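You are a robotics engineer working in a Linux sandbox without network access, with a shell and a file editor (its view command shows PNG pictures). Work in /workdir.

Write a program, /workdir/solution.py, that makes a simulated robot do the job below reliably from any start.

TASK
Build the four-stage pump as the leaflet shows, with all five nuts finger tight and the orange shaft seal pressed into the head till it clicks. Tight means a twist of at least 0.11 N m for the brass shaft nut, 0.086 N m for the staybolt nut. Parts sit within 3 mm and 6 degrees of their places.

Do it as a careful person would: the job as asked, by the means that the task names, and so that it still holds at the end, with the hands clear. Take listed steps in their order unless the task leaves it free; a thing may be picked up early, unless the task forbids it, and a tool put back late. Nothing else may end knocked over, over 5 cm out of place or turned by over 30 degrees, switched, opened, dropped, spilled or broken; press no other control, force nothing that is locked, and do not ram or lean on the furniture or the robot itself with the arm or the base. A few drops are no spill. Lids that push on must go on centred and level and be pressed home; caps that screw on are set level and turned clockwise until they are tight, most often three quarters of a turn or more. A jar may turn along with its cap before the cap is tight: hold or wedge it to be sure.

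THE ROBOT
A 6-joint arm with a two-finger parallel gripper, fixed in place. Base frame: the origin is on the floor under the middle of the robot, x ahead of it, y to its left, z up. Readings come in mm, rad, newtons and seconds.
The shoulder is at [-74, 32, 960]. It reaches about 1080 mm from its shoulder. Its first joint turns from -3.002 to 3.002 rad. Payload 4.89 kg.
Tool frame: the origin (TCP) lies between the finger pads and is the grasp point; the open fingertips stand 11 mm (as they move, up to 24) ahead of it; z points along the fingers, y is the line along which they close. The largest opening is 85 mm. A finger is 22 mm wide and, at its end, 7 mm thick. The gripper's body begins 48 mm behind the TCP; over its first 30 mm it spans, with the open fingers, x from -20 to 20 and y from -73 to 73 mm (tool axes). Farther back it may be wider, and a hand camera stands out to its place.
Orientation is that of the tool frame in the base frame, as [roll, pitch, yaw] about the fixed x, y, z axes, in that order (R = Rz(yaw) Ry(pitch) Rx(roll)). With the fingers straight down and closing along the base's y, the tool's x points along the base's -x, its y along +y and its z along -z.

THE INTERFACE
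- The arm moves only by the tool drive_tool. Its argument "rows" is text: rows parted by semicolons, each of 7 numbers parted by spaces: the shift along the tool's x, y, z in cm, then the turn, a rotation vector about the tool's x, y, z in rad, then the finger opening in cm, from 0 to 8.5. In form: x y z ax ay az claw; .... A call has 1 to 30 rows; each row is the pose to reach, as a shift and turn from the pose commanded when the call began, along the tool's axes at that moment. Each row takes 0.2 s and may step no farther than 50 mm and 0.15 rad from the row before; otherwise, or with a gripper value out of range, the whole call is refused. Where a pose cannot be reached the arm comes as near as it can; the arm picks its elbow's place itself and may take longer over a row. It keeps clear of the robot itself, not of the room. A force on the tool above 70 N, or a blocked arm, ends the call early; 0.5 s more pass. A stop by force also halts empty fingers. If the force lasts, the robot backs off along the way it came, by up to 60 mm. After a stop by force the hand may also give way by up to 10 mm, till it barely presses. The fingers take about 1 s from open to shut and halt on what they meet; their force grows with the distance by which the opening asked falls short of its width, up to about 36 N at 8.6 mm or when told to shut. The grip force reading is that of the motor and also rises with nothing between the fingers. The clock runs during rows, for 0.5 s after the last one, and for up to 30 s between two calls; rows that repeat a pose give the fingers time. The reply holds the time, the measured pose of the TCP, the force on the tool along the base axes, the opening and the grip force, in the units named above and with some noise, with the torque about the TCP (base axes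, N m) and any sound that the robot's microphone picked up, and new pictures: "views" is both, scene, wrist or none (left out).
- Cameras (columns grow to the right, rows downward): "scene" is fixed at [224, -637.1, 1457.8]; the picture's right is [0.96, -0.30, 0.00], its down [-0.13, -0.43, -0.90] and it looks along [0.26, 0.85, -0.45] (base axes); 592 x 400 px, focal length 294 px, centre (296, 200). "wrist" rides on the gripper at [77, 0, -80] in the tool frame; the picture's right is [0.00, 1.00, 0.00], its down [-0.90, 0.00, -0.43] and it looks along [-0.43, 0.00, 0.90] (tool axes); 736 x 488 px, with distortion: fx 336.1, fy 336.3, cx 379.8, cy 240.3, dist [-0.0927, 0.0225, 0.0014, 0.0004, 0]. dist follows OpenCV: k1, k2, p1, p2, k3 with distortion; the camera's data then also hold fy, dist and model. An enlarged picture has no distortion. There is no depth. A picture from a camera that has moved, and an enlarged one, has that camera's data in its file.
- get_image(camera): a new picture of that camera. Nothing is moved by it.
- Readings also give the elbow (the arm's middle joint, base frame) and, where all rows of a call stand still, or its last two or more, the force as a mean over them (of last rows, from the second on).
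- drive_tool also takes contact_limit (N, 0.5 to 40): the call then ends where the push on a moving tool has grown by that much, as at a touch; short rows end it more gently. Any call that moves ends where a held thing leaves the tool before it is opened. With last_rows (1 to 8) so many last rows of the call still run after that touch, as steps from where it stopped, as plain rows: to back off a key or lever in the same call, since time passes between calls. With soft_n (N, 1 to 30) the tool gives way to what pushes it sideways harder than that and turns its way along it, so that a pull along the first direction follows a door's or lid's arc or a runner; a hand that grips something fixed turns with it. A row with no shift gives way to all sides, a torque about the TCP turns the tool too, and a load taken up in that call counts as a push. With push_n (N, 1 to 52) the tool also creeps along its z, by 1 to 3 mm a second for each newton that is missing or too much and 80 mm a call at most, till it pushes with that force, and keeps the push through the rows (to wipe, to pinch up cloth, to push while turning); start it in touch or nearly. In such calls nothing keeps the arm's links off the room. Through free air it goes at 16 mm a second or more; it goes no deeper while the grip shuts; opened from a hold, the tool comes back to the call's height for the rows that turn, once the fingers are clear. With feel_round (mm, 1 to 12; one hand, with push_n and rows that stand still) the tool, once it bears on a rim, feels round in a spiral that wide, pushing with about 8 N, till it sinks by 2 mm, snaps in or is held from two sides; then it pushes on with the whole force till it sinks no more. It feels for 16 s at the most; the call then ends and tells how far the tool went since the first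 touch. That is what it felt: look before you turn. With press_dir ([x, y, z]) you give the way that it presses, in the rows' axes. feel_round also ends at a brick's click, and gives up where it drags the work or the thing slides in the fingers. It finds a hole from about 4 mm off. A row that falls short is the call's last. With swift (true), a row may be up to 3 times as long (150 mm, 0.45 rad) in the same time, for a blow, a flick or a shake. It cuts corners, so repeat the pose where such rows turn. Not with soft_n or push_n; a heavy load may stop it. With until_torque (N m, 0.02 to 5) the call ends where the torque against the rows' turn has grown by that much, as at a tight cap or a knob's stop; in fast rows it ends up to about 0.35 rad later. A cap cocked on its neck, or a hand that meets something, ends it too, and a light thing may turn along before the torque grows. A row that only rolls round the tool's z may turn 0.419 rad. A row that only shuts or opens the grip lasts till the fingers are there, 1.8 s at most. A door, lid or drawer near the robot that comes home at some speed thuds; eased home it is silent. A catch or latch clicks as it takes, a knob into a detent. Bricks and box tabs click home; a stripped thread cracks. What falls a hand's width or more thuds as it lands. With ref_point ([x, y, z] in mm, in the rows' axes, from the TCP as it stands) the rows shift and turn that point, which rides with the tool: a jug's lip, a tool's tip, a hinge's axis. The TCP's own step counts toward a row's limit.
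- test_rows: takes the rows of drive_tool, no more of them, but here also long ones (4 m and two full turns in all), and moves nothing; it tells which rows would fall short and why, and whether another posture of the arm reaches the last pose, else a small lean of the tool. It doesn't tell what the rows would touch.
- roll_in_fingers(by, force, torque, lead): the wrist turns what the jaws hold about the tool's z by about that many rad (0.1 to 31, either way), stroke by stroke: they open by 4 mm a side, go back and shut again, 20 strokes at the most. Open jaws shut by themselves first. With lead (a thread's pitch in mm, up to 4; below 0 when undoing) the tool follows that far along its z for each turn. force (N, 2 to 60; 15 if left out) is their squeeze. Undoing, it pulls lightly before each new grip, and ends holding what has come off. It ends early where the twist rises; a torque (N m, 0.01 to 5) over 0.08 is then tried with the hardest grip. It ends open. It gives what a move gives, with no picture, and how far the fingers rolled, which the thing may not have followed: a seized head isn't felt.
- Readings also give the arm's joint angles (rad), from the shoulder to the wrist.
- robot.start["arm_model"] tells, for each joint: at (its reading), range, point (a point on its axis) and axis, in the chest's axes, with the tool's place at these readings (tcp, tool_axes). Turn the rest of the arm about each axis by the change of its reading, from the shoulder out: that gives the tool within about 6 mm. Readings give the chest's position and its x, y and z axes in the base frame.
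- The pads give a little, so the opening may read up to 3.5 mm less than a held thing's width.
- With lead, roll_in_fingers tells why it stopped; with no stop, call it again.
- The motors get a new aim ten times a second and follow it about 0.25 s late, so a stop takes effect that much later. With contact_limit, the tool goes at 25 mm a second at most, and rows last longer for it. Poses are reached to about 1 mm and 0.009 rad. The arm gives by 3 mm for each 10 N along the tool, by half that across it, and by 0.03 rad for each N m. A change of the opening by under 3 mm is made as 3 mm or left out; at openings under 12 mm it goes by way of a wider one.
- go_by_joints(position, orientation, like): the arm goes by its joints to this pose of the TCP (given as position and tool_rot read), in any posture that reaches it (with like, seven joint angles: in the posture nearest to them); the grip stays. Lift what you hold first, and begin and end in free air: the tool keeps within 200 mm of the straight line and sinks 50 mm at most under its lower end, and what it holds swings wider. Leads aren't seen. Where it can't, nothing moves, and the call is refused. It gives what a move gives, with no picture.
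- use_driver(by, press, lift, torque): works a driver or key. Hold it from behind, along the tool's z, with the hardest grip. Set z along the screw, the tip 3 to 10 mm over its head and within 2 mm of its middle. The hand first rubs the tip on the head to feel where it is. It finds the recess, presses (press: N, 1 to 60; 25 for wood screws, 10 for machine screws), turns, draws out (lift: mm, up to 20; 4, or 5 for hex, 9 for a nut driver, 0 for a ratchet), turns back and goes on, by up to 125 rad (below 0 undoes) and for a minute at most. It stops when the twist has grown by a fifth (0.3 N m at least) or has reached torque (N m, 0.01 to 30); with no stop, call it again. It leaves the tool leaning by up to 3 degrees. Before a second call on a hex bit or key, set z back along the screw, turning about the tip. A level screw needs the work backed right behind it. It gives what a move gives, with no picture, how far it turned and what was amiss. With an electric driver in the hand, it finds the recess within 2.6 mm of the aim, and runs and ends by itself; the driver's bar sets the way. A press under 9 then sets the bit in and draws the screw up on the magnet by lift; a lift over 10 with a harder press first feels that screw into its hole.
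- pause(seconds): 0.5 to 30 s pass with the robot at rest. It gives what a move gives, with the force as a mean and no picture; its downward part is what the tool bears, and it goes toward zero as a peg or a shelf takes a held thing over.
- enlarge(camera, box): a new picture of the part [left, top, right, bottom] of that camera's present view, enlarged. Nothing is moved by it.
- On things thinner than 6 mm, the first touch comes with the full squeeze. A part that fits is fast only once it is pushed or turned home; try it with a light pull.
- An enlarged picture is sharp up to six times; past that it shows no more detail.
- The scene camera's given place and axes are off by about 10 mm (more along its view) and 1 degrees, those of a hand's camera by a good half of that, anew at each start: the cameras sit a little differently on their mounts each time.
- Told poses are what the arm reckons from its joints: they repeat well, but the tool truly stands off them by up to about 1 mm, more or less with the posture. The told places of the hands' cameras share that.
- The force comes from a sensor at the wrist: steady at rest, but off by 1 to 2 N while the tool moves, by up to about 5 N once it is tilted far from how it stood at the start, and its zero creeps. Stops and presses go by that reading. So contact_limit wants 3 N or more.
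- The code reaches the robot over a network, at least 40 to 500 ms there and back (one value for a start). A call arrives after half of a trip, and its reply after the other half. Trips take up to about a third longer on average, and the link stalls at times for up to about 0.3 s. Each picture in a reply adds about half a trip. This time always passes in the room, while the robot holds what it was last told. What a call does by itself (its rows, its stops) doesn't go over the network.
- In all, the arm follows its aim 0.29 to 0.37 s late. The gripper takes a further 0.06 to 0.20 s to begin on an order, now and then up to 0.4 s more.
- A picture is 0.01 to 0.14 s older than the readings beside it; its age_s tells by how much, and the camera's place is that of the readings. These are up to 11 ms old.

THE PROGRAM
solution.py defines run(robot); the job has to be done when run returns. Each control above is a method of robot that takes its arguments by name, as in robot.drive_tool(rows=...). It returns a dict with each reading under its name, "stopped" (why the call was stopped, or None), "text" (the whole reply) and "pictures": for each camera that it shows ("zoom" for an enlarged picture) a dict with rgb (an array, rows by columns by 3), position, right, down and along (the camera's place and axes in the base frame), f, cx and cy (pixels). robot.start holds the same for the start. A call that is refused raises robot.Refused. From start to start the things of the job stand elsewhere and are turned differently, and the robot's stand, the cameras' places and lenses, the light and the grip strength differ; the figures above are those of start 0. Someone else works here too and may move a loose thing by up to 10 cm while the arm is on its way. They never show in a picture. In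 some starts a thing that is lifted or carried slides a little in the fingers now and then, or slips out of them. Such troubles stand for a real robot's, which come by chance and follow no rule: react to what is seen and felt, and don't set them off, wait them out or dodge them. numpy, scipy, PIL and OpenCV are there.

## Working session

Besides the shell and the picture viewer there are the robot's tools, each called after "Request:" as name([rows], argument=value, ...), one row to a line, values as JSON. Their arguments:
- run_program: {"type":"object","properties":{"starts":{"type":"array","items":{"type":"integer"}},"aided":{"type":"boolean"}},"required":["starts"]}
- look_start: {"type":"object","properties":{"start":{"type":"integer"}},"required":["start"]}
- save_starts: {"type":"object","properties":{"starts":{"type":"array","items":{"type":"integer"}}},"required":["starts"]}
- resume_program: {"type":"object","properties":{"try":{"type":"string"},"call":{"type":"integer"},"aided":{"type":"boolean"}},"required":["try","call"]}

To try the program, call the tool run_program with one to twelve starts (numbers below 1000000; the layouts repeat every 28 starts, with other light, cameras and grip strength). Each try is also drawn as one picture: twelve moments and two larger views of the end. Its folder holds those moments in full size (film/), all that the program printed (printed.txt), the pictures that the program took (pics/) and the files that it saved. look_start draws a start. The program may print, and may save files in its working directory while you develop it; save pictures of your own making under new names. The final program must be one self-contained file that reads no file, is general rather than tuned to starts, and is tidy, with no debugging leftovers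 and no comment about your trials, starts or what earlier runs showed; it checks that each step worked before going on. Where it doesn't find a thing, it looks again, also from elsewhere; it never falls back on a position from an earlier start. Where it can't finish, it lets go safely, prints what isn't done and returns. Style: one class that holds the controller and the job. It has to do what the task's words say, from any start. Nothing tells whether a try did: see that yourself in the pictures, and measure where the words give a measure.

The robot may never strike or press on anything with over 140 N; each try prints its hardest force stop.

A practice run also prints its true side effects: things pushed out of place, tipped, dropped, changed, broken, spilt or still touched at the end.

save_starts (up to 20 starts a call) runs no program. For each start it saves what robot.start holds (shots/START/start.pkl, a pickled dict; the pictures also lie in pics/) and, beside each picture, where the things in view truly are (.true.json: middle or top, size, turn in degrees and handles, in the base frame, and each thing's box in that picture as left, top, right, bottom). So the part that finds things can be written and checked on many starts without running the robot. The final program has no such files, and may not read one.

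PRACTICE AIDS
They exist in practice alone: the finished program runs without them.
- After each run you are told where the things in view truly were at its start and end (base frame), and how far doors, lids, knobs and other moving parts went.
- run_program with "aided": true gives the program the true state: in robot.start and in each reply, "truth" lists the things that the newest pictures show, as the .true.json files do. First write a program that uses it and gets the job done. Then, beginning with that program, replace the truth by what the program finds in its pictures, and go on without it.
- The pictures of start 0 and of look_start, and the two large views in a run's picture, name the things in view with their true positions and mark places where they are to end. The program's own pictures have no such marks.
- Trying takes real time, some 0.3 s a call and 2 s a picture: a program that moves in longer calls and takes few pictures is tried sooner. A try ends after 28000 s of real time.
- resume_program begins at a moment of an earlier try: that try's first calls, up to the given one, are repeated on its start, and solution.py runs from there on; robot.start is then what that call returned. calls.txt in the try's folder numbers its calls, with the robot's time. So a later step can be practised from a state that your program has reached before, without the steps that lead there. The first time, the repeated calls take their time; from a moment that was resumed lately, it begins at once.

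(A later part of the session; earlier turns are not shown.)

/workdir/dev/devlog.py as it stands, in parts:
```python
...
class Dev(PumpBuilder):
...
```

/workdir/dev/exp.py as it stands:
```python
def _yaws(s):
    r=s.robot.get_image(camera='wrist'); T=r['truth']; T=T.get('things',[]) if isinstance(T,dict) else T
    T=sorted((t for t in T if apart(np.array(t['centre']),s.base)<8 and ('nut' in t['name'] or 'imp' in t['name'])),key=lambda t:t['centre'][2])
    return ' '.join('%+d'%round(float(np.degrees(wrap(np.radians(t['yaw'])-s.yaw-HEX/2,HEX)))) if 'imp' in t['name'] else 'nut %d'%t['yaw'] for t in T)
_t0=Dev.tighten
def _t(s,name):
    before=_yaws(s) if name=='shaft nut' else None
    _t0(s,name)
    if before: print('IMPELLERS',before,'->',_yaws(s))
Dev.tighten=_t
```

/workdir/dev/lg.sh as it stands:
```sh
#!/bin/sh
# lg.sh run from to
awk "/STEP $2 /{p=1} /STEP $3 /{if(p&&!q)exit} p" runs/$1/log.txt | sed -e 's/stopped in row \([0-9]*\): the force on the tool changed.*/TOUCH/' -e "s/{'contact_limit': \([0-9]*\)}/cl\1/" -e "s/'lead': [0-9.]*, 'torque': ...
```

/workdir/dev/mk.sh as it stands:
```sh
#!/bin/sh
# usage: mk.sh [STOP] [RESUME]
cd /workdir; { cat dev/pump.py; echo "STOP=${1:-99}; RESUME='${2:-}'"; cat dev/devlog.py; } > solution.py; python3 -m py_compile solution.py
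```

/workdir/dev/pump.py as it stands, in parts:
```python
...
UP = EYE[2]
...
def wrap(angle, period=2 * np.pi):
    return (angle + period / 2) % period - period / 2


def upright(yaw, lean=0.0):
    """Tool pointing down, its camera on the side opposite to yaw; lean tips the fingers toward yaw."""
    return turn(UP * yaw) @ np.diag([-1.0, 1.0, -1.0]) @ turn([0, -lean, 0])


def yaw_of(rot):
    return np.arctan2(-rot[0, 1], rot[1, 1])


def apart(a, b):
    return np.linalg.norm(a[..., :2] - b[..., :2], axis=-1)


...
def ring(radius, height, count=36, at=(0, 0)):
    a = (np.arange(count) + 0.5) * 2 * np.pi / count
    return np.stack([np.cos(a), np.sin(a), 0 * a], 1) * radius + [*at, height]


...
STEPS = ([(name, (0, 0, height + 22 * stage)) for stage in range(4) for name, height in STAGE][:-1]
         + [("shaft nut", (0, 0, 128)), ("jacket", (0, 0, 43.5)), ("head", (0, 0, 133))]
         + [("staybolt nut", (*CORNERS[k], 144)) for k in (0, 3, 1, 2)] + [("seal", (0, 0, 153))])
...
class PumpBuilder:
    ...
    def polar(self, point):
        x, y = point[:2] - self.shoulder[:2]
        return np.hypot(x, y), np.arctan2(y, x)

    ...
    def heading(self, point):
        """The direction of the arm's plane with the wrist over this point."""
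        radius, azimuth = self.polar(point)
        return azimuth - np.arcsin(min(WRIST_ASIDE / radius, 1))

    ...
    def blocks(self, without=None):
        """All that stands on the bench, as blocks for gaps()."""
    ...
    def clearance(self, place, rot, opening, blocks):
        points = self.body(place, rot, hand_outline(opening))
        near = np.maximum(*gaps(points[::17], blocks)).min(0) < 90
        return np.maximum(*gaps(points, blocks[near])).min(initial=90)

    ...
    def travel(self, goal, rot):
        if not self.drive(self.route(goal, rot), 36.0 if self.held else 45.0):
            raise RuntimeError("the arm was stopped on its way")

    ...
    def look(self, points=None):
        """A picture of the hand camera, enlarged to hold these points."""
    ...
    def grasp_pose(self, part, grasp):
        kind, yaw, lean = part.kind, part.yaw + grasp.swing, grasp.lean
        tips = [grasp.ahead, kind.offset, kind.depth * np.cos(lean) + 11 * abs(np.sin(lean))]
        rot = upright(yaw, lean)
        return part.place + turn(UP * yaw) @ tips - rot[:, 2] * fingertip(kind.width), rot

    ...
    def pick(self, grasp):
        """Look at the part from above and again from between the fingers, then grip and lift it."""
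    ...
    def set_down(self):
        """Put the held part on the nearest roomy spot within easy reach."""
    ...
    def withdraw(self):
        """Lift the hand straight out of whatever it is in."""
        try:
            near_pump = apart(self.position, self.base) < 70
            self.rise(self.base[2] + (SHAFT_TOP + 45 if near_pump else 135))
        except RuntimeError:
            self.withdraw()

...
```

Request:
run_program(starts=[6,21,22,63,67,71,75,77,89,91], aided=true)

```text
start 6: the program ran to its end; ended at 2529 s after 792 calls; force stops 0; side effects: none; picture: runs/047_start6/film.png
truly, at the start (base frame, mm): stage chamber middle [76.0, 770.0, 753.0], turned -117.0 degrees; stage impeller middle [668.0, 236.0, 746.0], turned 157.0 degrees; stage chamber middle [396.0, 942.0, 753.0], turned -3.0 degrees; stage impeller middle [343.0, 447.0, 746.0], turned 103.0 degrees; spacer sleeve middle [526.0, 648.0, 745.0], turned 121.0 degrees; stage chamber middle [329.0, 827.0, 753.0], turned -49.0 degrees; stage impeller middle [783.0, 371.0, 746.0], turned 22.0 degrees; spacer sleeve middle [410.0, 748.0, 745.0], turned 145.0 degrees; stage chamber middle [253.0, 652.0, 753.0], turned -108.0 degrees; stage impeller middle [537.0, 360.0, 746.0], turned 8.0 degrees; outer jacket middle [99.0, 911.0, 786.0], turned 43.0 degrees; pump head middle [840.0, 253.0, 752.0], turned -62.0 degrees; brass shaft nut middle [295.0, 560.0, 745.0], turned -173.0 degrees; orange shaft seal middle [473.0, 701.0, 745.0], turned -47.0 degrees; staybolt nut middle [558.0, 758.0, 745.0], turned 162.0 degrees; staybolt nut middle [609.0, 300.0, 745.0], turned 48.0 degrees
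truly, at the end (base frame, mm): outer jacket middle [435.0, 576.0, 829.0], turned -12.0 degrees; pump head middle [434.0, 577.0, 884.0], turned -45.0 degrees; orange shaft seal middle [434.0, 577.0, 897.0], turned -35.0 degrees; staybolt nut middle [435.0, 520.0, 889.0], turned -66.0 degrees; staybolt nut middle [491.0, 576.0, 889.0], turned -131.0 degrees; staybolt nut middle [378.0, 576.0, 889.0], turned 180.0 degrees; staybolt nut middle [435.0, 633.0, 889.0], turned 51.0 degrees
IMPELLERS -1 +0 +0 +0 nut -173 -> -2 -3 -4 -6 nut 106
The pump is built.
['0:nudge'] 6:23 1:19 12:19 2:19 3:19 1:22 2:23 2:19 3:19 1:19

start 21: the program ran to its end; ended at 2145 s after 631 calls; force stops 0; side effects: none; picture: runs/047_start21/film.png
truly, at the start (base frame, mm): stage chamber middle [592.0, 58.0, 753.0], turned 129.0 degrees; stage impeller middle [548.0, -262.0, 746.0], turned 47.0 degrees; spacer sleeve middle [755.0, 21.0, 745.0], turned 25.0 degrees; stage chamber middle [626.0, 171.0, 753.0], turned -85.0 degrees; stage impeller middle [678.0, -577.0, 746.0], turned -170.0 degrees; spacer sleeve middle [338.0, -90.0, 745.0], turned -3.0 degrees; stage chamber middle [469.0, 103.0, 753.0], turned 87.0 degrees; stage impeller middle [647.0, -97.0, 746.0], turned 143.0 degrees; spacer sleeve middle [815.0, 194.0, 745.0], turned 162.0 degrees; stage chamber middle [359.0, 114.0, 753.0], turned 137.0 degrees; stage impeller middle [406.0, -561.0, 746.0], turned -25.0 degrees; outer jacket middle [539.0, 402.0, 786.0], turned 101.0 degrees; pump head middle [678.0, -271.0, 752.0], turned 140.0 degrees; orange shaft seal middle [346.0, -139.0, 745.0], turned -125.0 degrees; staybolt nut middle [423.0, -426.0, 745.0], turned 147.0 degrees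; staybolt nut middle [443.0, -336.0, 745.0], turned -65.0 degrees
truly, at the end (base frame, mm): outer jacket middle [515.0, -100.0, 829.0], turned 71.0 degrees; pump head middle [515.0, -100.0, 884.0], turned -180.0 degrees; orange shaft seal middle [515.0, -100.0, 897.0], turned -75.0 degrees; staybolt nut middle [555.0, -140.0, 889.0], turned 3.0 degrees; staybolt nut middle [555.0, -60.0, 889.0], turned 124.0 degrees; staybolt nut middle [475.0, -140.0, 889.0], turned -107.0 degrees; staybolt nut middle [475.0, -60.0, 889.0], turned 136.0 degrees
IMPELLERS +0 +0 +0 +0 nut -37 -> +0 -1 -2 -2 nut -97
The pump is built.
['2:the grip missed the sleeve'] 3:22 2:24 1:19 2:19 1:17

start 22: the program ran to its end; ended at 2161 s after 686 calls; force stops 0; side effects: none; picture: runs/047_start22/film.png
truly, at the start (base frame, mm): stage chamber middle [255.0, 583.0, 753.0], turned -40.0 degrees; stage impeller middle [546.0, 392.0, 746.0], turned -112.0 degrees; spacer sleeve middle [207.0, 656.0, 745.0], turned 56.0 degrees; stage chamber middle [319.0, 776.0, 753.0], turned -124.0 degrees; stage impeller middle [774.0, 176.0, 746.0], turned 166.0 degrees; spacer sleeve middle [299.0, 656.0, 745.0], turned -52.0 degrees; stage chamber middle [506.0, 682.0, 753.0], turned 101.0 degrees; stage impeller middle [459.0, 317.0, 746.0], turned -39.0 degrees; spacer sleeve middle [38.0, 816.0, 745.0], turned 47.0 degrees; stage chamber middle [79.0, 706.0, 753.0], turned 98.0 degrees; stage impeller middle [567.0, 259.0, 746.0], turned 63.0 degrees; outer jacket middle [214.0, 938.0, 786.0], turned -16.0 degrees; pump head middle [679.0, 436.0, 752.0], turned -51.0 degrees; brass shaft nut middle [462.0, 762.0, 745.0], turned -167.0 degrees; orange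 shaft seal middle [745.0, 375.0, 745.0], turned -148.0 degrees; staybolt nut middle [730.0, 560.0, 745.0], turned 72.0 degrees
truly, at the end (base frame, mm): outer jacket middle [435.0, 506.0, 829.0], turned -60.0 degrees; pump head middle [435.0, 506.0, 884.0], turned -45.0 degrees; orange shaft seal middle [435.0, 506.0, 897.0], turned -125.0 degrees; staybolt nut middle [435.0, 449.0, 889.0], turned 180.0 degrees; staybolt nut middle [435.0, 562.0, 889.0], turned -10.0 degrees; staybolt nut middle [491.0, 506.0, 889.0], turned 50.0 degrees; staybolt nut middle [378.0, 506.0, 889.0], turned 121.0 degrees
IMPELLERS +0 -1 -1 -1 nut -175 -> +0 -2 -2 -3 nut 129
The pump is built.
['2:the sleeve slipped out of the fingers', '10:the impeller slipped out of the fingers', '10:the impeller sits badly in the fingers'] 2:17 3:19 3:21 3:19 1:18

start 63: the program ran to its end; ended at 2224 s after 793 calls; force stops 0; side effects: none; picture: runs/047_start63/film.png
truly, at the start (base frame, mm): stage chamber middle [618.0, -370.0, 753.0], turned 173.0 degrees; stage impeller middle [279.0, -326.0, 746.0], turned 159.0 degrees; spacer sleeve middle [303.0, -494.0, 745.0], turned 157.0 degrees; stage chamber middle [548.0, -112.0, 753.0], turned -109.0 degrees; stage impeller middle [387.0, -551.0, 746.0], turned -43.0 degrees; spacer sleeve middle [279.0, -120.0, 745.0], turned 2.0 degrees; stage chamber middle [502.0, -241.0, 753.0], turned 13.0 degrees; stage impeller middle [296.0, -231.0, 746.0], turned 151.0 degrees; stage chamber middle [370.0, -118.0, 753.0], turned -72.0 degrees; stage impeller middle [487.0, -696.0, 746.0], turned -16.0 degrees; outer jacket middle [475.0, 10.0, 786.0], turned 173.0 degrees; pump head middle [553.0, -543.0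, 752.0], turned 52.0 degrees; brass shaft nut middle [610.0, 54.0, 745.0], turned -88.0 degrees; orange shaft seal middle [256.0, -486.0, 745.0], turned -177.0 degrees; staybolt nut middle [524.0, -796.0, 745.0], turned 35.0 degrees; staybolt nut middle [338.0, -794.0, 745.0], turned 16.0 degrees
truly, at the end (base frame, mm): outer jacket middle [415.0, -400.0, 829.0], turned -178.0 degrees; pump head middle [415.0, -400.0, 884.0], turned 90.0 degrees; orange shaft seal middle [415.0, -400.0, 897.0], turned -98.0 degrees; staybolt nut middle [375.0, -440.0, 889.0], turned -110.0 degrees; staybolt nut middle [455.0, -360.0, 889.0], turned -111.0 degrees; staybolt nut middle [455.0, -440.0, 889.0], turned 127.0 degrees; staybolt nut middle [375.0, -360.0, 889.0], turned -164.0 degrees
IMPELLERS +0 +0 -1 -1 nut -38 -> +0 -2 -4 -5 nut -98
The pump is built.
['9:the chamber slipped out of the fingers'] 1:20 12:17 2:21 2:18 2:20 1:18 1:16 2:19 2:20

start 67: the program ran to its end; ended at 2267 s after 631 calls; force stops 0; side effects: none; picture: runs/047_start67/film.png
truly, at the start (base frame, mm): stage chamber middle [312.0, 678.0, 753.0], turned -158.0 degrees; stage impeller middle [493.0, 737.0, 746.0], turned 14.0 degrees; spacer sleeve middle [576.0, 405.0, 745.0], turned -100.0 degrees; stage chamber middle [329.0, 843.0, 753.0], turned -29.0 degrees; stage impeller middle [779.0, 398.0, 746.0], turned -126.0 degrees; spacer sleeve middle [134.0, 769.0, 745.0], turned -43.0 degrees; stage chamber middle [230.0, 758.0, 753.0], turned -147.0 degrees; stage impeller middle [581.0, 294.0, 746.0], turned 122.0 degrees; spacer sleeve middle [33.0, 777.0, 745.0], turned 104.0 degrees; stage chamber middle [99.0, 661.0, 753.0], turned -72.0 degrees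; stage impeller middle [299.0, 471.0, 746.0], turned 151.0 degrees; outer jacket middle [243.0, 969.0, 786.0], turned 19.0 degrees; pump head middle [670.0, 486.0, 752.0], turned 24.0 degrees; brass shaft nut middle [137.0, 833.0, 745.0], turned 145.0 degrees; orange shaft seal middle [768.0, 531.0, 745.0], turned 163.0 degrees; staybolt nut middle [530.0, 666.0, 745.0], turned 86.0 degrees
truly, at the end (base frame, mm): outer jacket middle [435.0, 576.0, 829.0], turned -14.0 degrees; pump head middle [435.0, 577.0, 884.0], turned 45.0 degrees; orange shaft seal middle [435.0, 577.0, 897.0], turned 178.0 degrees; staybolt nut middle [435.0, 633.0, 889.0], turned -69.0 degrees; staybolt nut middle [435.0, 520.0, 889.0], turned 114.0 degrees; staybolt nut middle [491.0, 576.0, 889.0], turned 167.0 degrees; staybolt nut middle [378.0, 576.0, 889.0], turned 150.0 degrees
IMPELLERS +0 +0 -1 -1 nut 128 -> +0 -1 -3 -5 nut 68
The pump is built.
["18:the seal didn't click"] 3:20 1:17 1:18 3:18 1:23

start 71: the program ran to its end; ended at 2103 s after 655 calls; force stops 0; side effects: none; picture: runs/047_start71/film.png
truly, at the start (base frame, mm): stage chamber middle [458.0, 764.0, 753.0], turned 79.0 degrees; stage impeller middle [618.0, 793.0, 746.0], turned 139.0 degrees; spacer sleeve middle [479.0, 400.0, 745.0], turned -79.0 degrees; stage chamber middle [411.0, 896.0, 753.0], turned -78.0 degrees; stage impeller middle [409.0, 457.0, 746.0], turned 170.0 degrees; spacer sleeve middle [319.0, 543.0, 745.0], turned 137.0 degrees; stage chamber middle [281.0, 622.0, 753.0], turned 71.0 degrees; stage impeller middle [632.0, 317.0, 746.0], turned 18.0 degrees; spacer sleeve middle [90.0, 837.0, 745.0], turned 80.0 degrees; stage chamber middle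 [195.0, 746.0, 753.0], turned 75.0 degrees; stage impeller middle [629.0, 446.0, 746.0], turned -44.0 degrees; outer jacket middle [235.0, 937.0, 786.0], turned 70.0 degrees; pump head middle [686.0, 560.0, 752.0], turned -59.0 degrees; brass shaft nut middle [340.0, 681.0, 745.0], turned 95.0 degrees; orange shaft seal middle [546.0, 512.0, 745.0], turned -27.0 degrees; staybolt nut middle [784.0, 249.0, 745.0], turned 15.0 degrees
truly, at the end (base frame, mm): outer jacket middle [470.0, 612.0, 829.0], turned 24.0 degrees; pump head middle [470.0, 612.0, 884.0], turned -45.0 degrees; orange shaft seal middle [470.0, 612.0, 897.0], turned -70.0 degrees; staybolt nut middle [414.0, 612.0, 889.0], turned 178.0 degrees; staybolt nut middle [470.0, 668.0, 889.0], turned -133.0 degrees; staybolt nut middle [527.0, 612.0, 889.0], turned 47.0 degrees; staybolt nut middle [470.0, 555.0, 889.0], turned 54.0 degrees
IMPELLERS +0 +0 +0 +0 nut 127 -> -1 -1 -2 -2 nut 65
The pump is built.
['10:the grip missed the impeller'] 2:21 2:20 1:27 1:18 1:21

start 75: the program ran to its end; ended at 1880 s after 627 calls; force stops 0; side effects: none; picture: runs/047_start75/film.png
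truly, at the start (base frame, mm): stage chamber middle [794.0, -545.0, 753.0], turned -102.0 degrees; stage impeller middle [387.0, -483.0, 746.0], turned -146.0 degrees; spacer sleeve middle [670.0, -309.0, 745.0], turned -138.0 degrees; stage chamber middle [930.0, -423.0, 753.0], turned 112.0 degrees; stage impeller middle [465.0, -419.0, 746.0], turned 4.0 degrees; spacer sleeve middle [650.0, -218.0, 745.0], turned -16.0 degrees; stage chamber middle [689.0, -453.0, 753.0], turned 114.0 degrees; stage impeller middle [309.0, -848.0, 746.0], turned 116.0 degrees; spacer sleeve middle [709.0, -184.0, 745.0], turned -116.0 degrees; stage chamber middle [570.0, -367.0, 753.0], turned -35.0 degrees; stage impeller middle [298.0, -616.0, 746.0], turned -51.0 degrees; outer jacket middle [975.0, -223.0, 786.0], turned -144.0 degrees; pump head middle [649.0, -668.0, 752.0], turned 64.0 degrees; orange shaft seal middle [482.0, -759.0, 745.0], turned -106.0 degrees; staybolt nut middle [448.0, -603.0, 745.0], turned -83.0 degrees; staybolt nut middle [407.0, -739.0, 745.0], turned -146.0 degrees
truly, at the end (base frame, mm): outer jacket middle [541.0, -541.0, 829.0], turned 109.0 degrees; pump head middle [541.0, -541.0, 884.0], turned 45.0 degrees; orange shaft seal middle [541.0, -541.0, 897.0], turned -83.0 degrees; staybolt nut middle [484.0, -541.0, 889.0], turned -37.0 degrees; staybolt nut middle [598.0, -541.0, 889.0], turned 20.0 degrees; staybolt nut middle [541.0, -484.0, 889.0], turned 24.0 degrees; staybolt nut middle [541.0, -597.0, 889.0], turned 19.0 degrees; leaflet middle [796.0, -801.0, 873.0], turned -138.0 degrees
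IMPELLERS -2 +0 +0 -1 nut -84 -> -2 -1 -2 -3 nut -145
The pump is built.
['1:the fingers were stopped above the impeller', "1:the impeller isn't where it was"] 1:20 1:21 1:21 2:25 1:25

start 77: the program ran to its end; ended at 1910 s after 613 calls; force stops 0; side effects: none; picture: runs/047_start77/film.png
truly, at the start (base frame, mm): stage chamber middle [592.0, 58.0, 753.0], turned 129.0 degrees; stage impeller middle [548.0, -262.0, 746.0], turned 47.0 degrees; spacer sleeve middle [755.0, 21.0, 745.0], turned 25.0 degrees; stage chamber middle [626.0, 172.0, 753.0], turned -85.0 degrees; stage impeller middle [678.0, -577.0, 746.0], turned -170.0 degrees; spacer sleeve middle [338.0, -90.0, 745.0], turned -3.0 degrees; stage chamber middle [469.0, 103.0, 753.0], turned 87.0 degrees; stage impeller middle [647.0, -97.0, 746.0], turned 143.0 degrees; spacer sleeve middle [815.0, 194.0, 745.0], turned 162.0 degrees; stage chamber middle [359.0, 114.0, 753.0], turned 137.0 degrees; stage impeller middle [406.0, -561.0, 746.0], turned -25.0 degrees; outer jacket middle [539.0, 402.0, 786.0], turned 101.0 degrees; pump head middle [678.0, -271.0, 752.0], turned 140.0 degrees; brass shaft nut middle [546.0, 315.0, 745.0], turned 1.0 degrees; orange shaft seal middle [346.0, -139.0, 745.0], turned -125.0 degrees; staybolt nut middle [423.0, -426.0, 745.0], turned 147.0 degrees
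truly, at the end (base frame, mm): outer jacket middle [515.0, -100.0, 829.0], turned 70.0 degrees; pump head middle [515.0, -100.0, 884.0], turned -179.0 degrees; orange shaft seal middle [515.0, -100.0, 897.0], turned -75.0 degrees; staybolt nut middle [555.0, -140.0, 889.0], turned 3.0 degrees; staybolt nut middle [555.0, -60.0, 889.0], turned 124.0 degrees; staybolt nut middle [475.0, -140.0, 889.0], turned -111.0 degrees; staybolt nut middle [475.0, -60.0, 889.0], turned 130.0 degrees
IMPELLERS +0 -1 +0 -1 nut -38 -> +0 -2 -2 -3 nut -102
The pump is built.
['0:the grip missed the chamber'] 2:23 2:22 1:21 2:20 1:21

start 89: the program ran to its end; ended at 866 s after 588 calls; force stops 0; side effects: none; picture: runs/047_start89/film.png
truly, at the start (base frame, mm): stage chamber middle [383.0, 485.0, 753.0], turned 89.0 degrees; stage impeller middle [495.0, 366.0, 746.0], turned 52.0 degrees; stage chamber middle [523.0, 815.0, 753.0], turned -133.0 degrees; stage impeller middle [998.0, 247.0, 746.0], turned 53.0 degrees; stage chamber middle [476.0, 662.0, 753.0], turned 134.0 degrees; stage impeller middle [903.0, 340.0, 746.0], turned -130.0 degrees; stage chamber middle [662.0, 653.0, 753.0], turned -167.0 degrees; stage impeller middle [692.0, 456.0, 746.0], turned 133.0 degrees; outer jacket middle [343.0, 852.0, 786.0], turned -103.0 degrees; pump head middle [832.0, 477.0, 752.0], turned 64.0 degrees; brass shaft nut middle [468.0, 869.0, 745.0], turned -19.0 degrees; orange shaft seal middle [862.0, 180.0, 745.0], turned -88.0 degrees; staybolt nut middle [864.0, 247.0, 745.0], turned -165.0 degrees; staybolt nut middle [713.0, 560.0, 745.0], turned 152.0 degrees; staybolt nut middle [729.0, 298.0, 745.0], turned 71.0 degrees; staybolt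 nut middle [632.0, 336.0, 745.0], turned -139.0 degrees
truly, at the end (base frame, mm): stage chamber middle [576.0, 506.0, 796.0], turned 77.0 degrees; stage chamber middle [523.0, 815.0, 753.0], turned -133.0 degrees; stage impeller middle [998.0, 247.0, 746.0], turned 53.0 degrees; stage chamber middle [576.0, 506.0, 818.0], turned 131.0 degrees; stage impeller middle [576.0, 506.0, 840.0], turned -106.0 degrees; stage chamber middle [576.0, 506.0, 840.0], turned -162.0 degrees; outer jacket middle [343.0, 852.0, 786.0], turned -103.0 degrees; pump head middle [832.0, 477.0, 752.0], turned 64.0 degrees; brass shaft nut middle [468.0, 869.0, 745.0], turned -19.0 degrees; orange shaft seal middle [862.0, 180.0, 745.0], turned -88.0 degrees; staybolt nut middle [864.0, 247.0, 745.0], turned -165.0 degrees; staybolt nut middle [729.0, 298.0, 745.0], turned 71.0 degrees
Stopped: no sleeve was found. Not done: sleeve, chamber, impeller, shaft nut, jacket, head, staybolt nut, staybolt nut, staybolt nut, staybolt nut, seal.
['0:the grip missed the chamber', '2:the sleeve slipped out of the fingers', '6:the chamber slipped out of the fingers']

start 91: the program ran to its end; ended at 1910 s after 662 calls; force stops 0; side effects: none; picture: runs/047_start91/film.png
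truly, at the start (base frame, mm): stage chamber middle [618.0, -370.0, 753.0], turned 173.0 degrees; stage impeller middle [279.0, -326.0, 746.0], turned 159.0 degrees; spacer sleeve middle [303.0, -494.0, 745.0], turned 157.0 degrees; stage chamber middle [548.0, -112.0, 753.0], turned -109.0 degrees; stage impeller middle [387.0, -551.0, 746.0], turned -43.0 degrees; spacer sleeve middle [279.0, -120.0, 745.0], turned 2.0 degrees; stage chamber middle [502.0, -241.0, 753.0], turned 13.0 degrees; stage impeller middle [296.0, -231.0, 746.0], turned 151.0 degrees; spacer sleeve middle [533.0, -328.0, 745.0], turned -99.0 degrees; stage chamber middle [370.0, -118.0, 753.0], turned -72.0 degrees; stage impeller middle [487.0, -696.0, 746.0], turned -16.0 degrees; outer jacket middle [475.0, 10.0, 786.0], turned 173.0 degrees; pump head middle [553.0, -543.0, 752.0], turned 52.0 degrees; brass shaft nut middle [610.0, 54.0, 745.0], turned -88.0 degrees; orange shaft seal middle [256.0, -486.0, 745.0], turned -177.0 degrees; staybolt nut middle [524.0, -796.0, 745.0], turned 35.0 degrees
truly, at the end (base frame, mm): outer jacket middle [415.0, -400.0, 829.0], turned -175.0 degrees; pump head middle [415.0, -401.0, 884.0], turned 90.0 degrees; orange shaft seal middle [415.0, -401.0, 897.0], turned -95.0 degrees; staybolt nut middle [375.0, -440.0, 889.0], turned -110.0 degrees; staybolt nut middle [455.0, -360.0, 889.0], turned -115.0 degrees; staybolt nut middle [455.0, -440.0, 889.0], turned 125.0 degrees; staybolt nut middle [375.0, -360.0, 889.0], turned -169.0 degrees
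IMPELLERS +0 +1 +0 +0 nut -38 -> +0 +0 -2 -3 nut -100
The pump is built.
['9:the chamber slipped out of the fingers'] 1:21 1:19 2:22 2:25 1:21
```

```bash
cd /workdir && cp dev/pump.py solution.py
```

```text
(no output)
```

```bash
cd /workdir && sh dev/lg.sh 047_start89 2 3 170 | head -42; echo ....; sh dev/lg.sh 047_start89 8 99 150 | grep -vE " drive " | head -50; echo; sh dev/lg.sh 047_start67 18 99 230
```

```text
 101 173.9 STEP 2 sleeve
 102 173.9 PICK sleeve [332.58 660.89 740.66] r 715 {'swing': 1.05, 'lean': 0.0, 'ahead': 0.0, 'direct': 1.0, 'cost': 0.18, 'opening': 36.8}
 103 173.9 drive [332.6 661.2 877.3] F [-0.1, 0.1, 0.3] w 37.2 
 104 178.5 fit sight sleeve 0.97 [332.74 660.86 740.69] d [ 0.16 -0.03 0.03] turn [0. 0. 0.]
 105 178.5 drive cl6 [333.2 660.8 767.3] F [-0.1, -0.1, 0.4] w 37.2 
 106 184.0 drive [333.2 660.8 767.5] F [-0.3, 0.0, 1.0] w 20.8 
 107 185.9 drive [333.3 660.7 787.1] F [-0.2, -0.3, -0.5] w 20.8 
 108 187.4 drive [456.2 599. 858.1] F [-0.2, -0.4, 0.0] w 0.0 stopped in row 7: the held thing left the tool; the commanded pose is now the measured one
 108 189.8 SETBACK the sleeve slipped out of the fingers
 109 189.8 drive [456.1 598.7 876.2] F [-0.1, -0.3, -0.2] w 0.0 
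 109 190.9 STEP 2 sleeve
 109 190.9 SURVEY ['sleeve'] 0.0
 110 190.9 drive [ 406.4 523.5 1100.4] F [-0.3, -0.1, -0.1] w 84.8 
 116 193.8 fit identify sleeve 0.21 [428.33 620.95 740.51] d [-0.33 0.03 -0.15] turn [0. 0. 0.]
 116 193.8 TILTED spacer sleeve [-183.88 -26.98 10.34] 90
 117 193.8 drive [ 534. 465. 1100.7] F [-0.8, -0.1, 0.0] w 84.8 
 123 198.9 fit identify sleeve 0.19 [585.01 791.77 740.7 ] d [ 0.23 -1.29 0.04] turn [0. 0. 0.]
 124 198.9 drive [ 324. 683.8 1100.8] F [0.0, -0.3, 0.1] w 84.8 
 130 205.5 fit identify sleeve 0.19 [634.24 851.32 740.53] d [ 0.99 0.97 -0.13] turn [0. 0. 0.]
 131 205.5 drive [ 753.7 255.1 1100.4] F [-0.3, 0.2, -0.2] w 84.8 
 137 214.1 drive [ 500.8 643.4 1101.1] F [-0.3, -0.1, -0.2] w 84.8 
 143 221.2 drive [ 710.6 431. 1100.4] F [-0.5, 0.2, 0.0] w 84.8 
 149 227.9 fit identify sleeve 0.23 [1057.69 388.49 740.66] d [-0. -0.07 0. ] turn [0. 0. 0.]
 150 227.9 drive [ 346.1 485.4 1100.6] F [-0.5, 0.0, 0.0] w 84.8 
 156 235.2 drive [ 554.3 278. 1099.8] F [-1.1, 0.0, 0.1] w 84.8 
 162 242.3 drive [ 256.5 755.6 1100.3] F [-0.2, -0.1, -0.3] w 84.8 
 168 250.9 drive [ 816. 186.6 1100.6] F [-0.3, 0.3, 0.1] w 84.8 
 169 261.0 drive [ 817.1 187. 1100.5] F [-0.4, 0.1, -0.1] w 84.8 
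 175 262.1 drive [ 206.6 714.9 1100.9] F [0.1, -0.2, -0.3] w 84.8 
 176 272.1 drive [ 136.2 721.2 1101. ] F [-0.4, 0.1, -0.2] w 84.8 
 182 273.6 drive [ 769.9 179.9 1100.3] F [-0.3, 0.2, -0.5] w 84.8 
 183 283.8 drive [ 790.6 67.4 1100.5] F [-0.2, 0.4, 0.3] w 84.8 
 188 285.6 SURVEYED missing ['sleeve'] 16 base [576.16 506.13 740.66] 0.7859317525301918
 189 285.6 PICK sleeve [421.16 717.24 740.66] r 803 {'swing': 0.87, 'lean': 0.0, 'ahead': 0.0, 'direct': 1.0, 'cost': 0.18, 'opening': 36.8}
 190 285.6 drive [529.3 637.2 910.6] F [0.1, 0.2, 0.0] w 36.8 
 191 296.5 drive [421. 717.2 877. ] F [-0.1, -0.1, -0.3] w 36.8 
 192 298.4 fit sight sleeve 0.96 [421.24 717.17 740.7 ] d [ 0.08 -0.07 0.03] turn [0. 0. 0.]
 193 298.4 drive cl6 [421.6 717. 767.3] F [0.0, 0.3, -0.2] w 36.8 
 194 303.9 drive [421.6 717. 767.3] F [0.0, 0.1, 0.0] w 20.8 
 195 305.8 drive [421.6 717. 787.2] F [-0.2, 0.2, -0.5] w 20.8 
 196 307.1 drive [576.6 506.2 953. ] F [-0.1, 0.4, -0.4] w 20.8 
 197 311.2 fit inspect_load sleeve 0.61 [575.94 506.36 927.44] d [ 0.26 0.63 -1.07] turn [-0.05 0.12 0. ]
....
 369 578.4 STEP 8 sleeve
 369 578.4 SURVEY ['sleeve'] 0
 376 581.0 fit identify sleeve 0.25 [426.46 619.69 740.6 ] d [ 0.1 -0.22 -0.07] turn [0. 0. 0.]
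 395 604.5 fit identify sleeve 0.21 [842.6 735.63 740.77] d [ 0.73 -0.06 0.11] turn [0. 0. 0.]
 395 604.5 fit identify staybolt nut 0.15 [841.66 739.19 740.62] d [-0.21 3.49 -0.04] turn [ 0. 0. 20.22]
 408 618.6 fit identify sleeve 0.23 [686.06 564.72 740.87] d [-1.01 2.96 0.21] turn [0. 0. 0.]
 408 618.6 fit identify staybolt nut 0.20 [688.57 565.59 740.63] d [ 1.5 3.83 -0.03] turn [ 0. 0. -0.64]
 409 618.6 fit identify sleeve 0.21 [680.9 595.57 740.75] d [-1.22 -3.09 0.08] turn [0. 0. 0.]
 416 625.8 fit identify shaft nut 0.20 [636.94 613.86 740.57] d [ 3.59 0.84 -0.09] turn [0. 0. 9.2]
 416 625.8 fit identify sleeve 0.20 [629.7 613.37 740.55] d [-3.65 0.35 -0.12] turn [0. 0. 0.]
 437 656.6 fit identify sleeve 0.26 [424.24 614.87 740.65] d [-0.35 0.13 -0.01] turn [0. 0. 0.]
 438 656.6 fit identify sleeve 0.22 [394.55 962.76 740.81] d [-0.31 -0.17 0.14] turn [0. 0. 0.]
 445 668.7 SURVEYED missing ['sleeve'] 10 base [576.16 506.13 740.66] 0.7859317525301918
 445 668.7 SURVEY ['sleeve'] 1.3
 452 677.0 fit identify sleeve 0.26 [422.5 621.56 740.51] d [ 0.71 0.83 -0.15] turn [0. 0. 0.]
 502 740.7 fit identify sleeve 0.18 [1064.23 381.24 740.75] d [-0.34 0.14 0.09] turn [0. 0. 0.]
 510 753.2 fit identify sleeve 0.21 [ 60.63 1073.9 740.86] d [-0.17 0.2 0.2 ] turn [0. 0. 0.]
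 517 766.1 SURVEYED missing ['sleeve'] 10 base [576.16 506.13 740.66] 0.7859317525301918
 517 766.1 SURVEY ['sleeve'] -1.3
 554 812.0 fit identify sleeve 0.25 [429.45 619.41 740.68] d [-0.18 0.47 0.02] turn [0. 0. 0.]
 581 850.5 fit identify sleeve 0.22 [359.83 596.58 740.88] d [0.13 0.63 0.22] turn [0. 0. 0.]
 588 862.8 SURVEYED missing ['sleeve'] 10 base [576.16 506.13 740.66] 0.7859317525301918

 597 2208.0 STEP 18 seal
 598 2208.0 PICK seal [768.15 529.02 740.74] r 884 {'swing': 0.52, 'lean': 0.0, 'ahead': 0.0, 'direct': 1.0, 'cost': 0.11, 'opening': 39.9}
 599 2208.0 drive [768.2 527.3 876.7] F [-1.0, -0.8, -0.1] w 40.5 
 600 2212.1 fit sight seal 0.91 [768.75 531.71 740.74] d [0.61 2.69 0. ] turn [0. 0. 0.]
 601 2212.1 drive cl6 [768.7 530.7 768.4] F [-0.8, -1.2, 0.2] w 40.5 
 602 2217.8 drive [768.7 530.7 768.4] F [-1.2, -1.1, 0.2] w 40.5 
 603 2219.1 drive [769.5 531.4 768.5] F [-0.8, -0.7, 0.4] w 24.1 
 604 2221.0 drive [768.8 531.7 788.4] F [-0.9, -1.0, 0.0] w 24.1 
 605 2222.7 drive [435.5 578. 954.8] F [-1.3, -0.9, 0.1] w 24.1 
 606 2227.6 fit inspect_load seal 0.63 [434.05 577.39 925.57] d [0.91 0.54 1.47] turn [ 0. -0.79 0. ]
 607 2227.6 drive [435.7 577.7 945.3] F [-0.8, -0.6, 0.2] w 24.1 
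 608 2229.2 drive [435.7 577.7 945.3] F [-0.5, -1.0, 0.3] w 24.1 
 609 2230.5 drive [436.2 577.4 944.9] F [-0.8, -0.6, 0.2] w 24.1 
 610 2231.8 drive cl12 [435.9 577.3 924.6] F [-1.2, -0.7, 0.9] w 24.1 
 610 2233.6 LETGO seal [ -0.17 -0.13 154.65] held [ 1.46 0.54 29.23]
 611 2233.6 drive [435.8 577.3 924.7] F [-1.0, -0.7, 0.4] w 32.6 
 612 2235.3 drive [436.1 577.5 951.8] F [-1.1, -0.5, -0.6] w 32.6 
 613 2236.6 drive [416.9 558.5 956.2] F [-1.1, -0.5, 0.0] w 49.6 
 614 2238.3 fit find_on_pump seal 0.83 [434.49 576.29 896.88] d [ 0.07 -0.03 3.14] turn [ 0.84 0.29 -0. ]
 614 2238.3 ONPUMP [0.07 0.03 3.14] yaw -15.3 [('seal', [1.0, 1.0, 159.0], 1)]
 615 2238.3 drive [434.3 576.3 953.5] F [-1.1, -0.8, -0.3] w 12.9 
 616 2240.5 drive [434.3 576.3 943.1] F [-1.3, -0.5, 0.1] w 12.9 
 617 2241.7 drive cl5 [434.5 576.6 930.4] F [-0.6, -1.1, 0.7] w 12.9 TOUCH
 618 2243.4 drive {'push_n': 25} [434.6 576.7 930. ] F [-4.8, -4.8, 26.2] w 12.9 
 619 2246.3 drive {'push_n': 38} [434.7 576.7 929.9] F [-6.8, -7.0, 38.5] w 13.3 
 619 2249.2 SETBACK the seal didn't click
 620 2249.2 drive [435. 577.1 937.9] F [-0.7, -0.6, -0.2] w 12.9 
 620 2250.5 STEP 18 seal
 621 2250.5 drive [434.7 576.7 952. ] F [-0.7, -1.1, -0.3] w 12.9 
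 622 2251.8 drive [416.2 558.9 956.8] F [-0.9, -0.6, 0.0] w 49.6 
 623 2254.1 fit find_on_pump seal 0.84 [434.46 576.3 896.75] d [ 0.04 -0.03 3.01] turn [0.32 0.04 0. ]
 623 2254.1 ONPUMP [0.05 0.01 3.01] yaw -15.3 [('seal', [1.0, 1.0, 159.0], 0)]
 624 2254.1 drive [434.7 575.6 953.7] F [-1.1, -1.3, 0.1] w 12.9 
 625 2256.2 drive [434.2 576.3 942.5] F [-1.0, -0.9, 0.2] w 12.9 
 626 2257.5 drive cl5 [434.5 576.6 928.8] F [-1.3, -0.8, 0.4] w 12.9 
 627 2259.1 drive {'push_n': 25} [434.7 576.8 926.9] F [-5.0, -5.1, 25.2] w 12.9 heard: snap
 628 2262.0 drive [434.7 576.4 939.3] F [-1.0, -0.7, 0.2] w 12.9 
 629 2263.3 drive [416.3 558.3 957. ] F [-1.0, -0.8, 0.1] w 50.0 
 630 2265.1 fit find_on_pump seal 0.82 [434.52 576.3 894.12] d [ 0.1 -0.03 0.38] turn [0.52 0.17 0. ]
 630 2265.1 ONPUMP [0.09 0.05 0.38] yaw -15.3 [('seal', [1.0, 1.0, 156.0], 0)]
 631 2265.1 drive [ 416.1 558.5 1041.3] F [-0.9, -1.4, 0.0] w 50.0 
```

View /workdir/runs/047_start89/film.png

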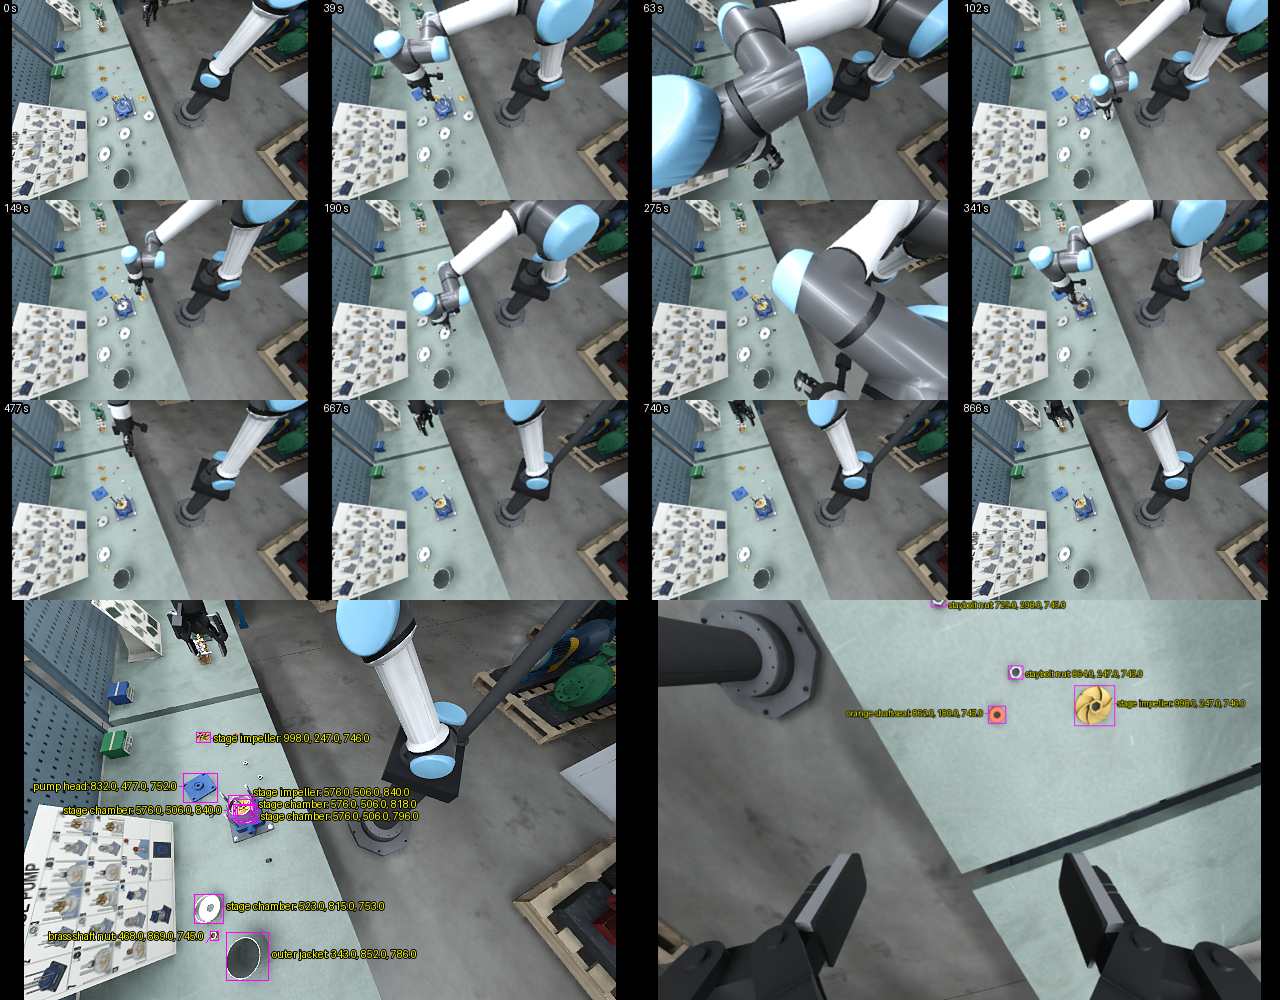

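```bash
cd /workdir && cp dev/pump.py dev/pump_047.py && grep -c IMPELLER_DRAG runs/036_start13/solution.py; sed -n '/^def _yaws/,/^def at_nut/p' dev/chk4.py | head -n -1 > dev/exp.py && cat > dev/lay.py <<'E'

def _things(s):
    T=s.robot.truth or []; return T.get('things',[]) if isinstance(T,dict) else T
def lay(s,name):
    part=min((p for p in s.parts if p.name==name),key=lambda p:abs(apart(p.place,s.shoulder)-700)-0.5*min(apart(p.place,s.base),200))
    kind=part.kind; best=None
    for k in range(0,36,6 if kind.period else 1):
        g=Record(part=part,swing=k*np.pi/18,lean=0.6,ahead=6,direct=False,opening=kind.width+12,cost=0); place,rot=s.grasp_pose(part,g)
        g.cost=abs(wrap(yaw_of(rot)-s.heading(place)))+50*(s.clearance(place,rot,g.opening,s.blocks(part))<5)
        if best is None or g.cost<best.cost: best=g
    if best.cost>50: return
    s.pick(best); h=s.held; centre=h.place+h.rot@(kind.height/2*UP)
    h.rot=upright(0,0.6-np.pi/2).T; h.place=centre-h.rot@(kind.width/2*UP)
    s.set_down(); return s.parts[-1]
E
cat dev/lay.py >> dev/exp.py; cat >> dev/exp.py <<'E'
def _pack(v): return {**vars(v),'rgb':v.rgb.astype(np.uint8)}
_inst=Dev.install; _done=[]
def _install(s,name,seat):
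    global IMPELLER_DRAG
    k=len(STEPS)-len(s.steps)
    if not _done:
        _done.append(1); out=[]
        for n in ('sleeve','shaft nut','seal','staybolt nut'):
            try: p=lay(s,n)
            except RuntimeError as e: print(n,e); s.withdraw(); continue
            if p is None: continue
            p.name='x'; views=[]; s.opening=85.
            for swing,h,off in ((0,360,90),(0.8,150,-77)):
                az=s.polar(p.place)[1]+swing; s.travel(p.place+off*upright(az)[:,0]+h*UP,upright(az))
                if h>300: views.append(_pack(s.look())); s.robot.get_image(camera='wrist')
                T=[t for t in _things(s) if n.split()[0] in t['name'] and apart(np.array(t['centre']),p.place)<60]
                if T and h>300: t=min(T,key=lambda t:apart(np.array(t['centre']),p.place)); p.place=np.r_[t['centre'][:2],s.base[2]]; print(n,'tilt',t['tilt'],end='; ')
                views.append(_pack(s.look(ring(190,0,4)+p.place) if h>300 else s.look(ring(35,10)+p.place)))
            out.append(dict(name=n,place=p.place,views=views,truth=T,parts=[(q.name,q.place) for q in s.parts],base=(s.base,s.yaw)))
        _pk.dump(out,open('lying.pkl','wb')); print()
    if k>7: raise LookupError('checked')
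    IMPELLER_DRAG={1:0.0,4:0.045,7:0.085}.get(k,0)
    _inst(s,name,seat)
    if k==7: print('IMPELLERS',_yaws(s))
Dev.install=_install
E
sh dev/mk.sh && cat dev/exp.py >> solution.py && python3 -m py_compile solution.py
```

```text
0
```

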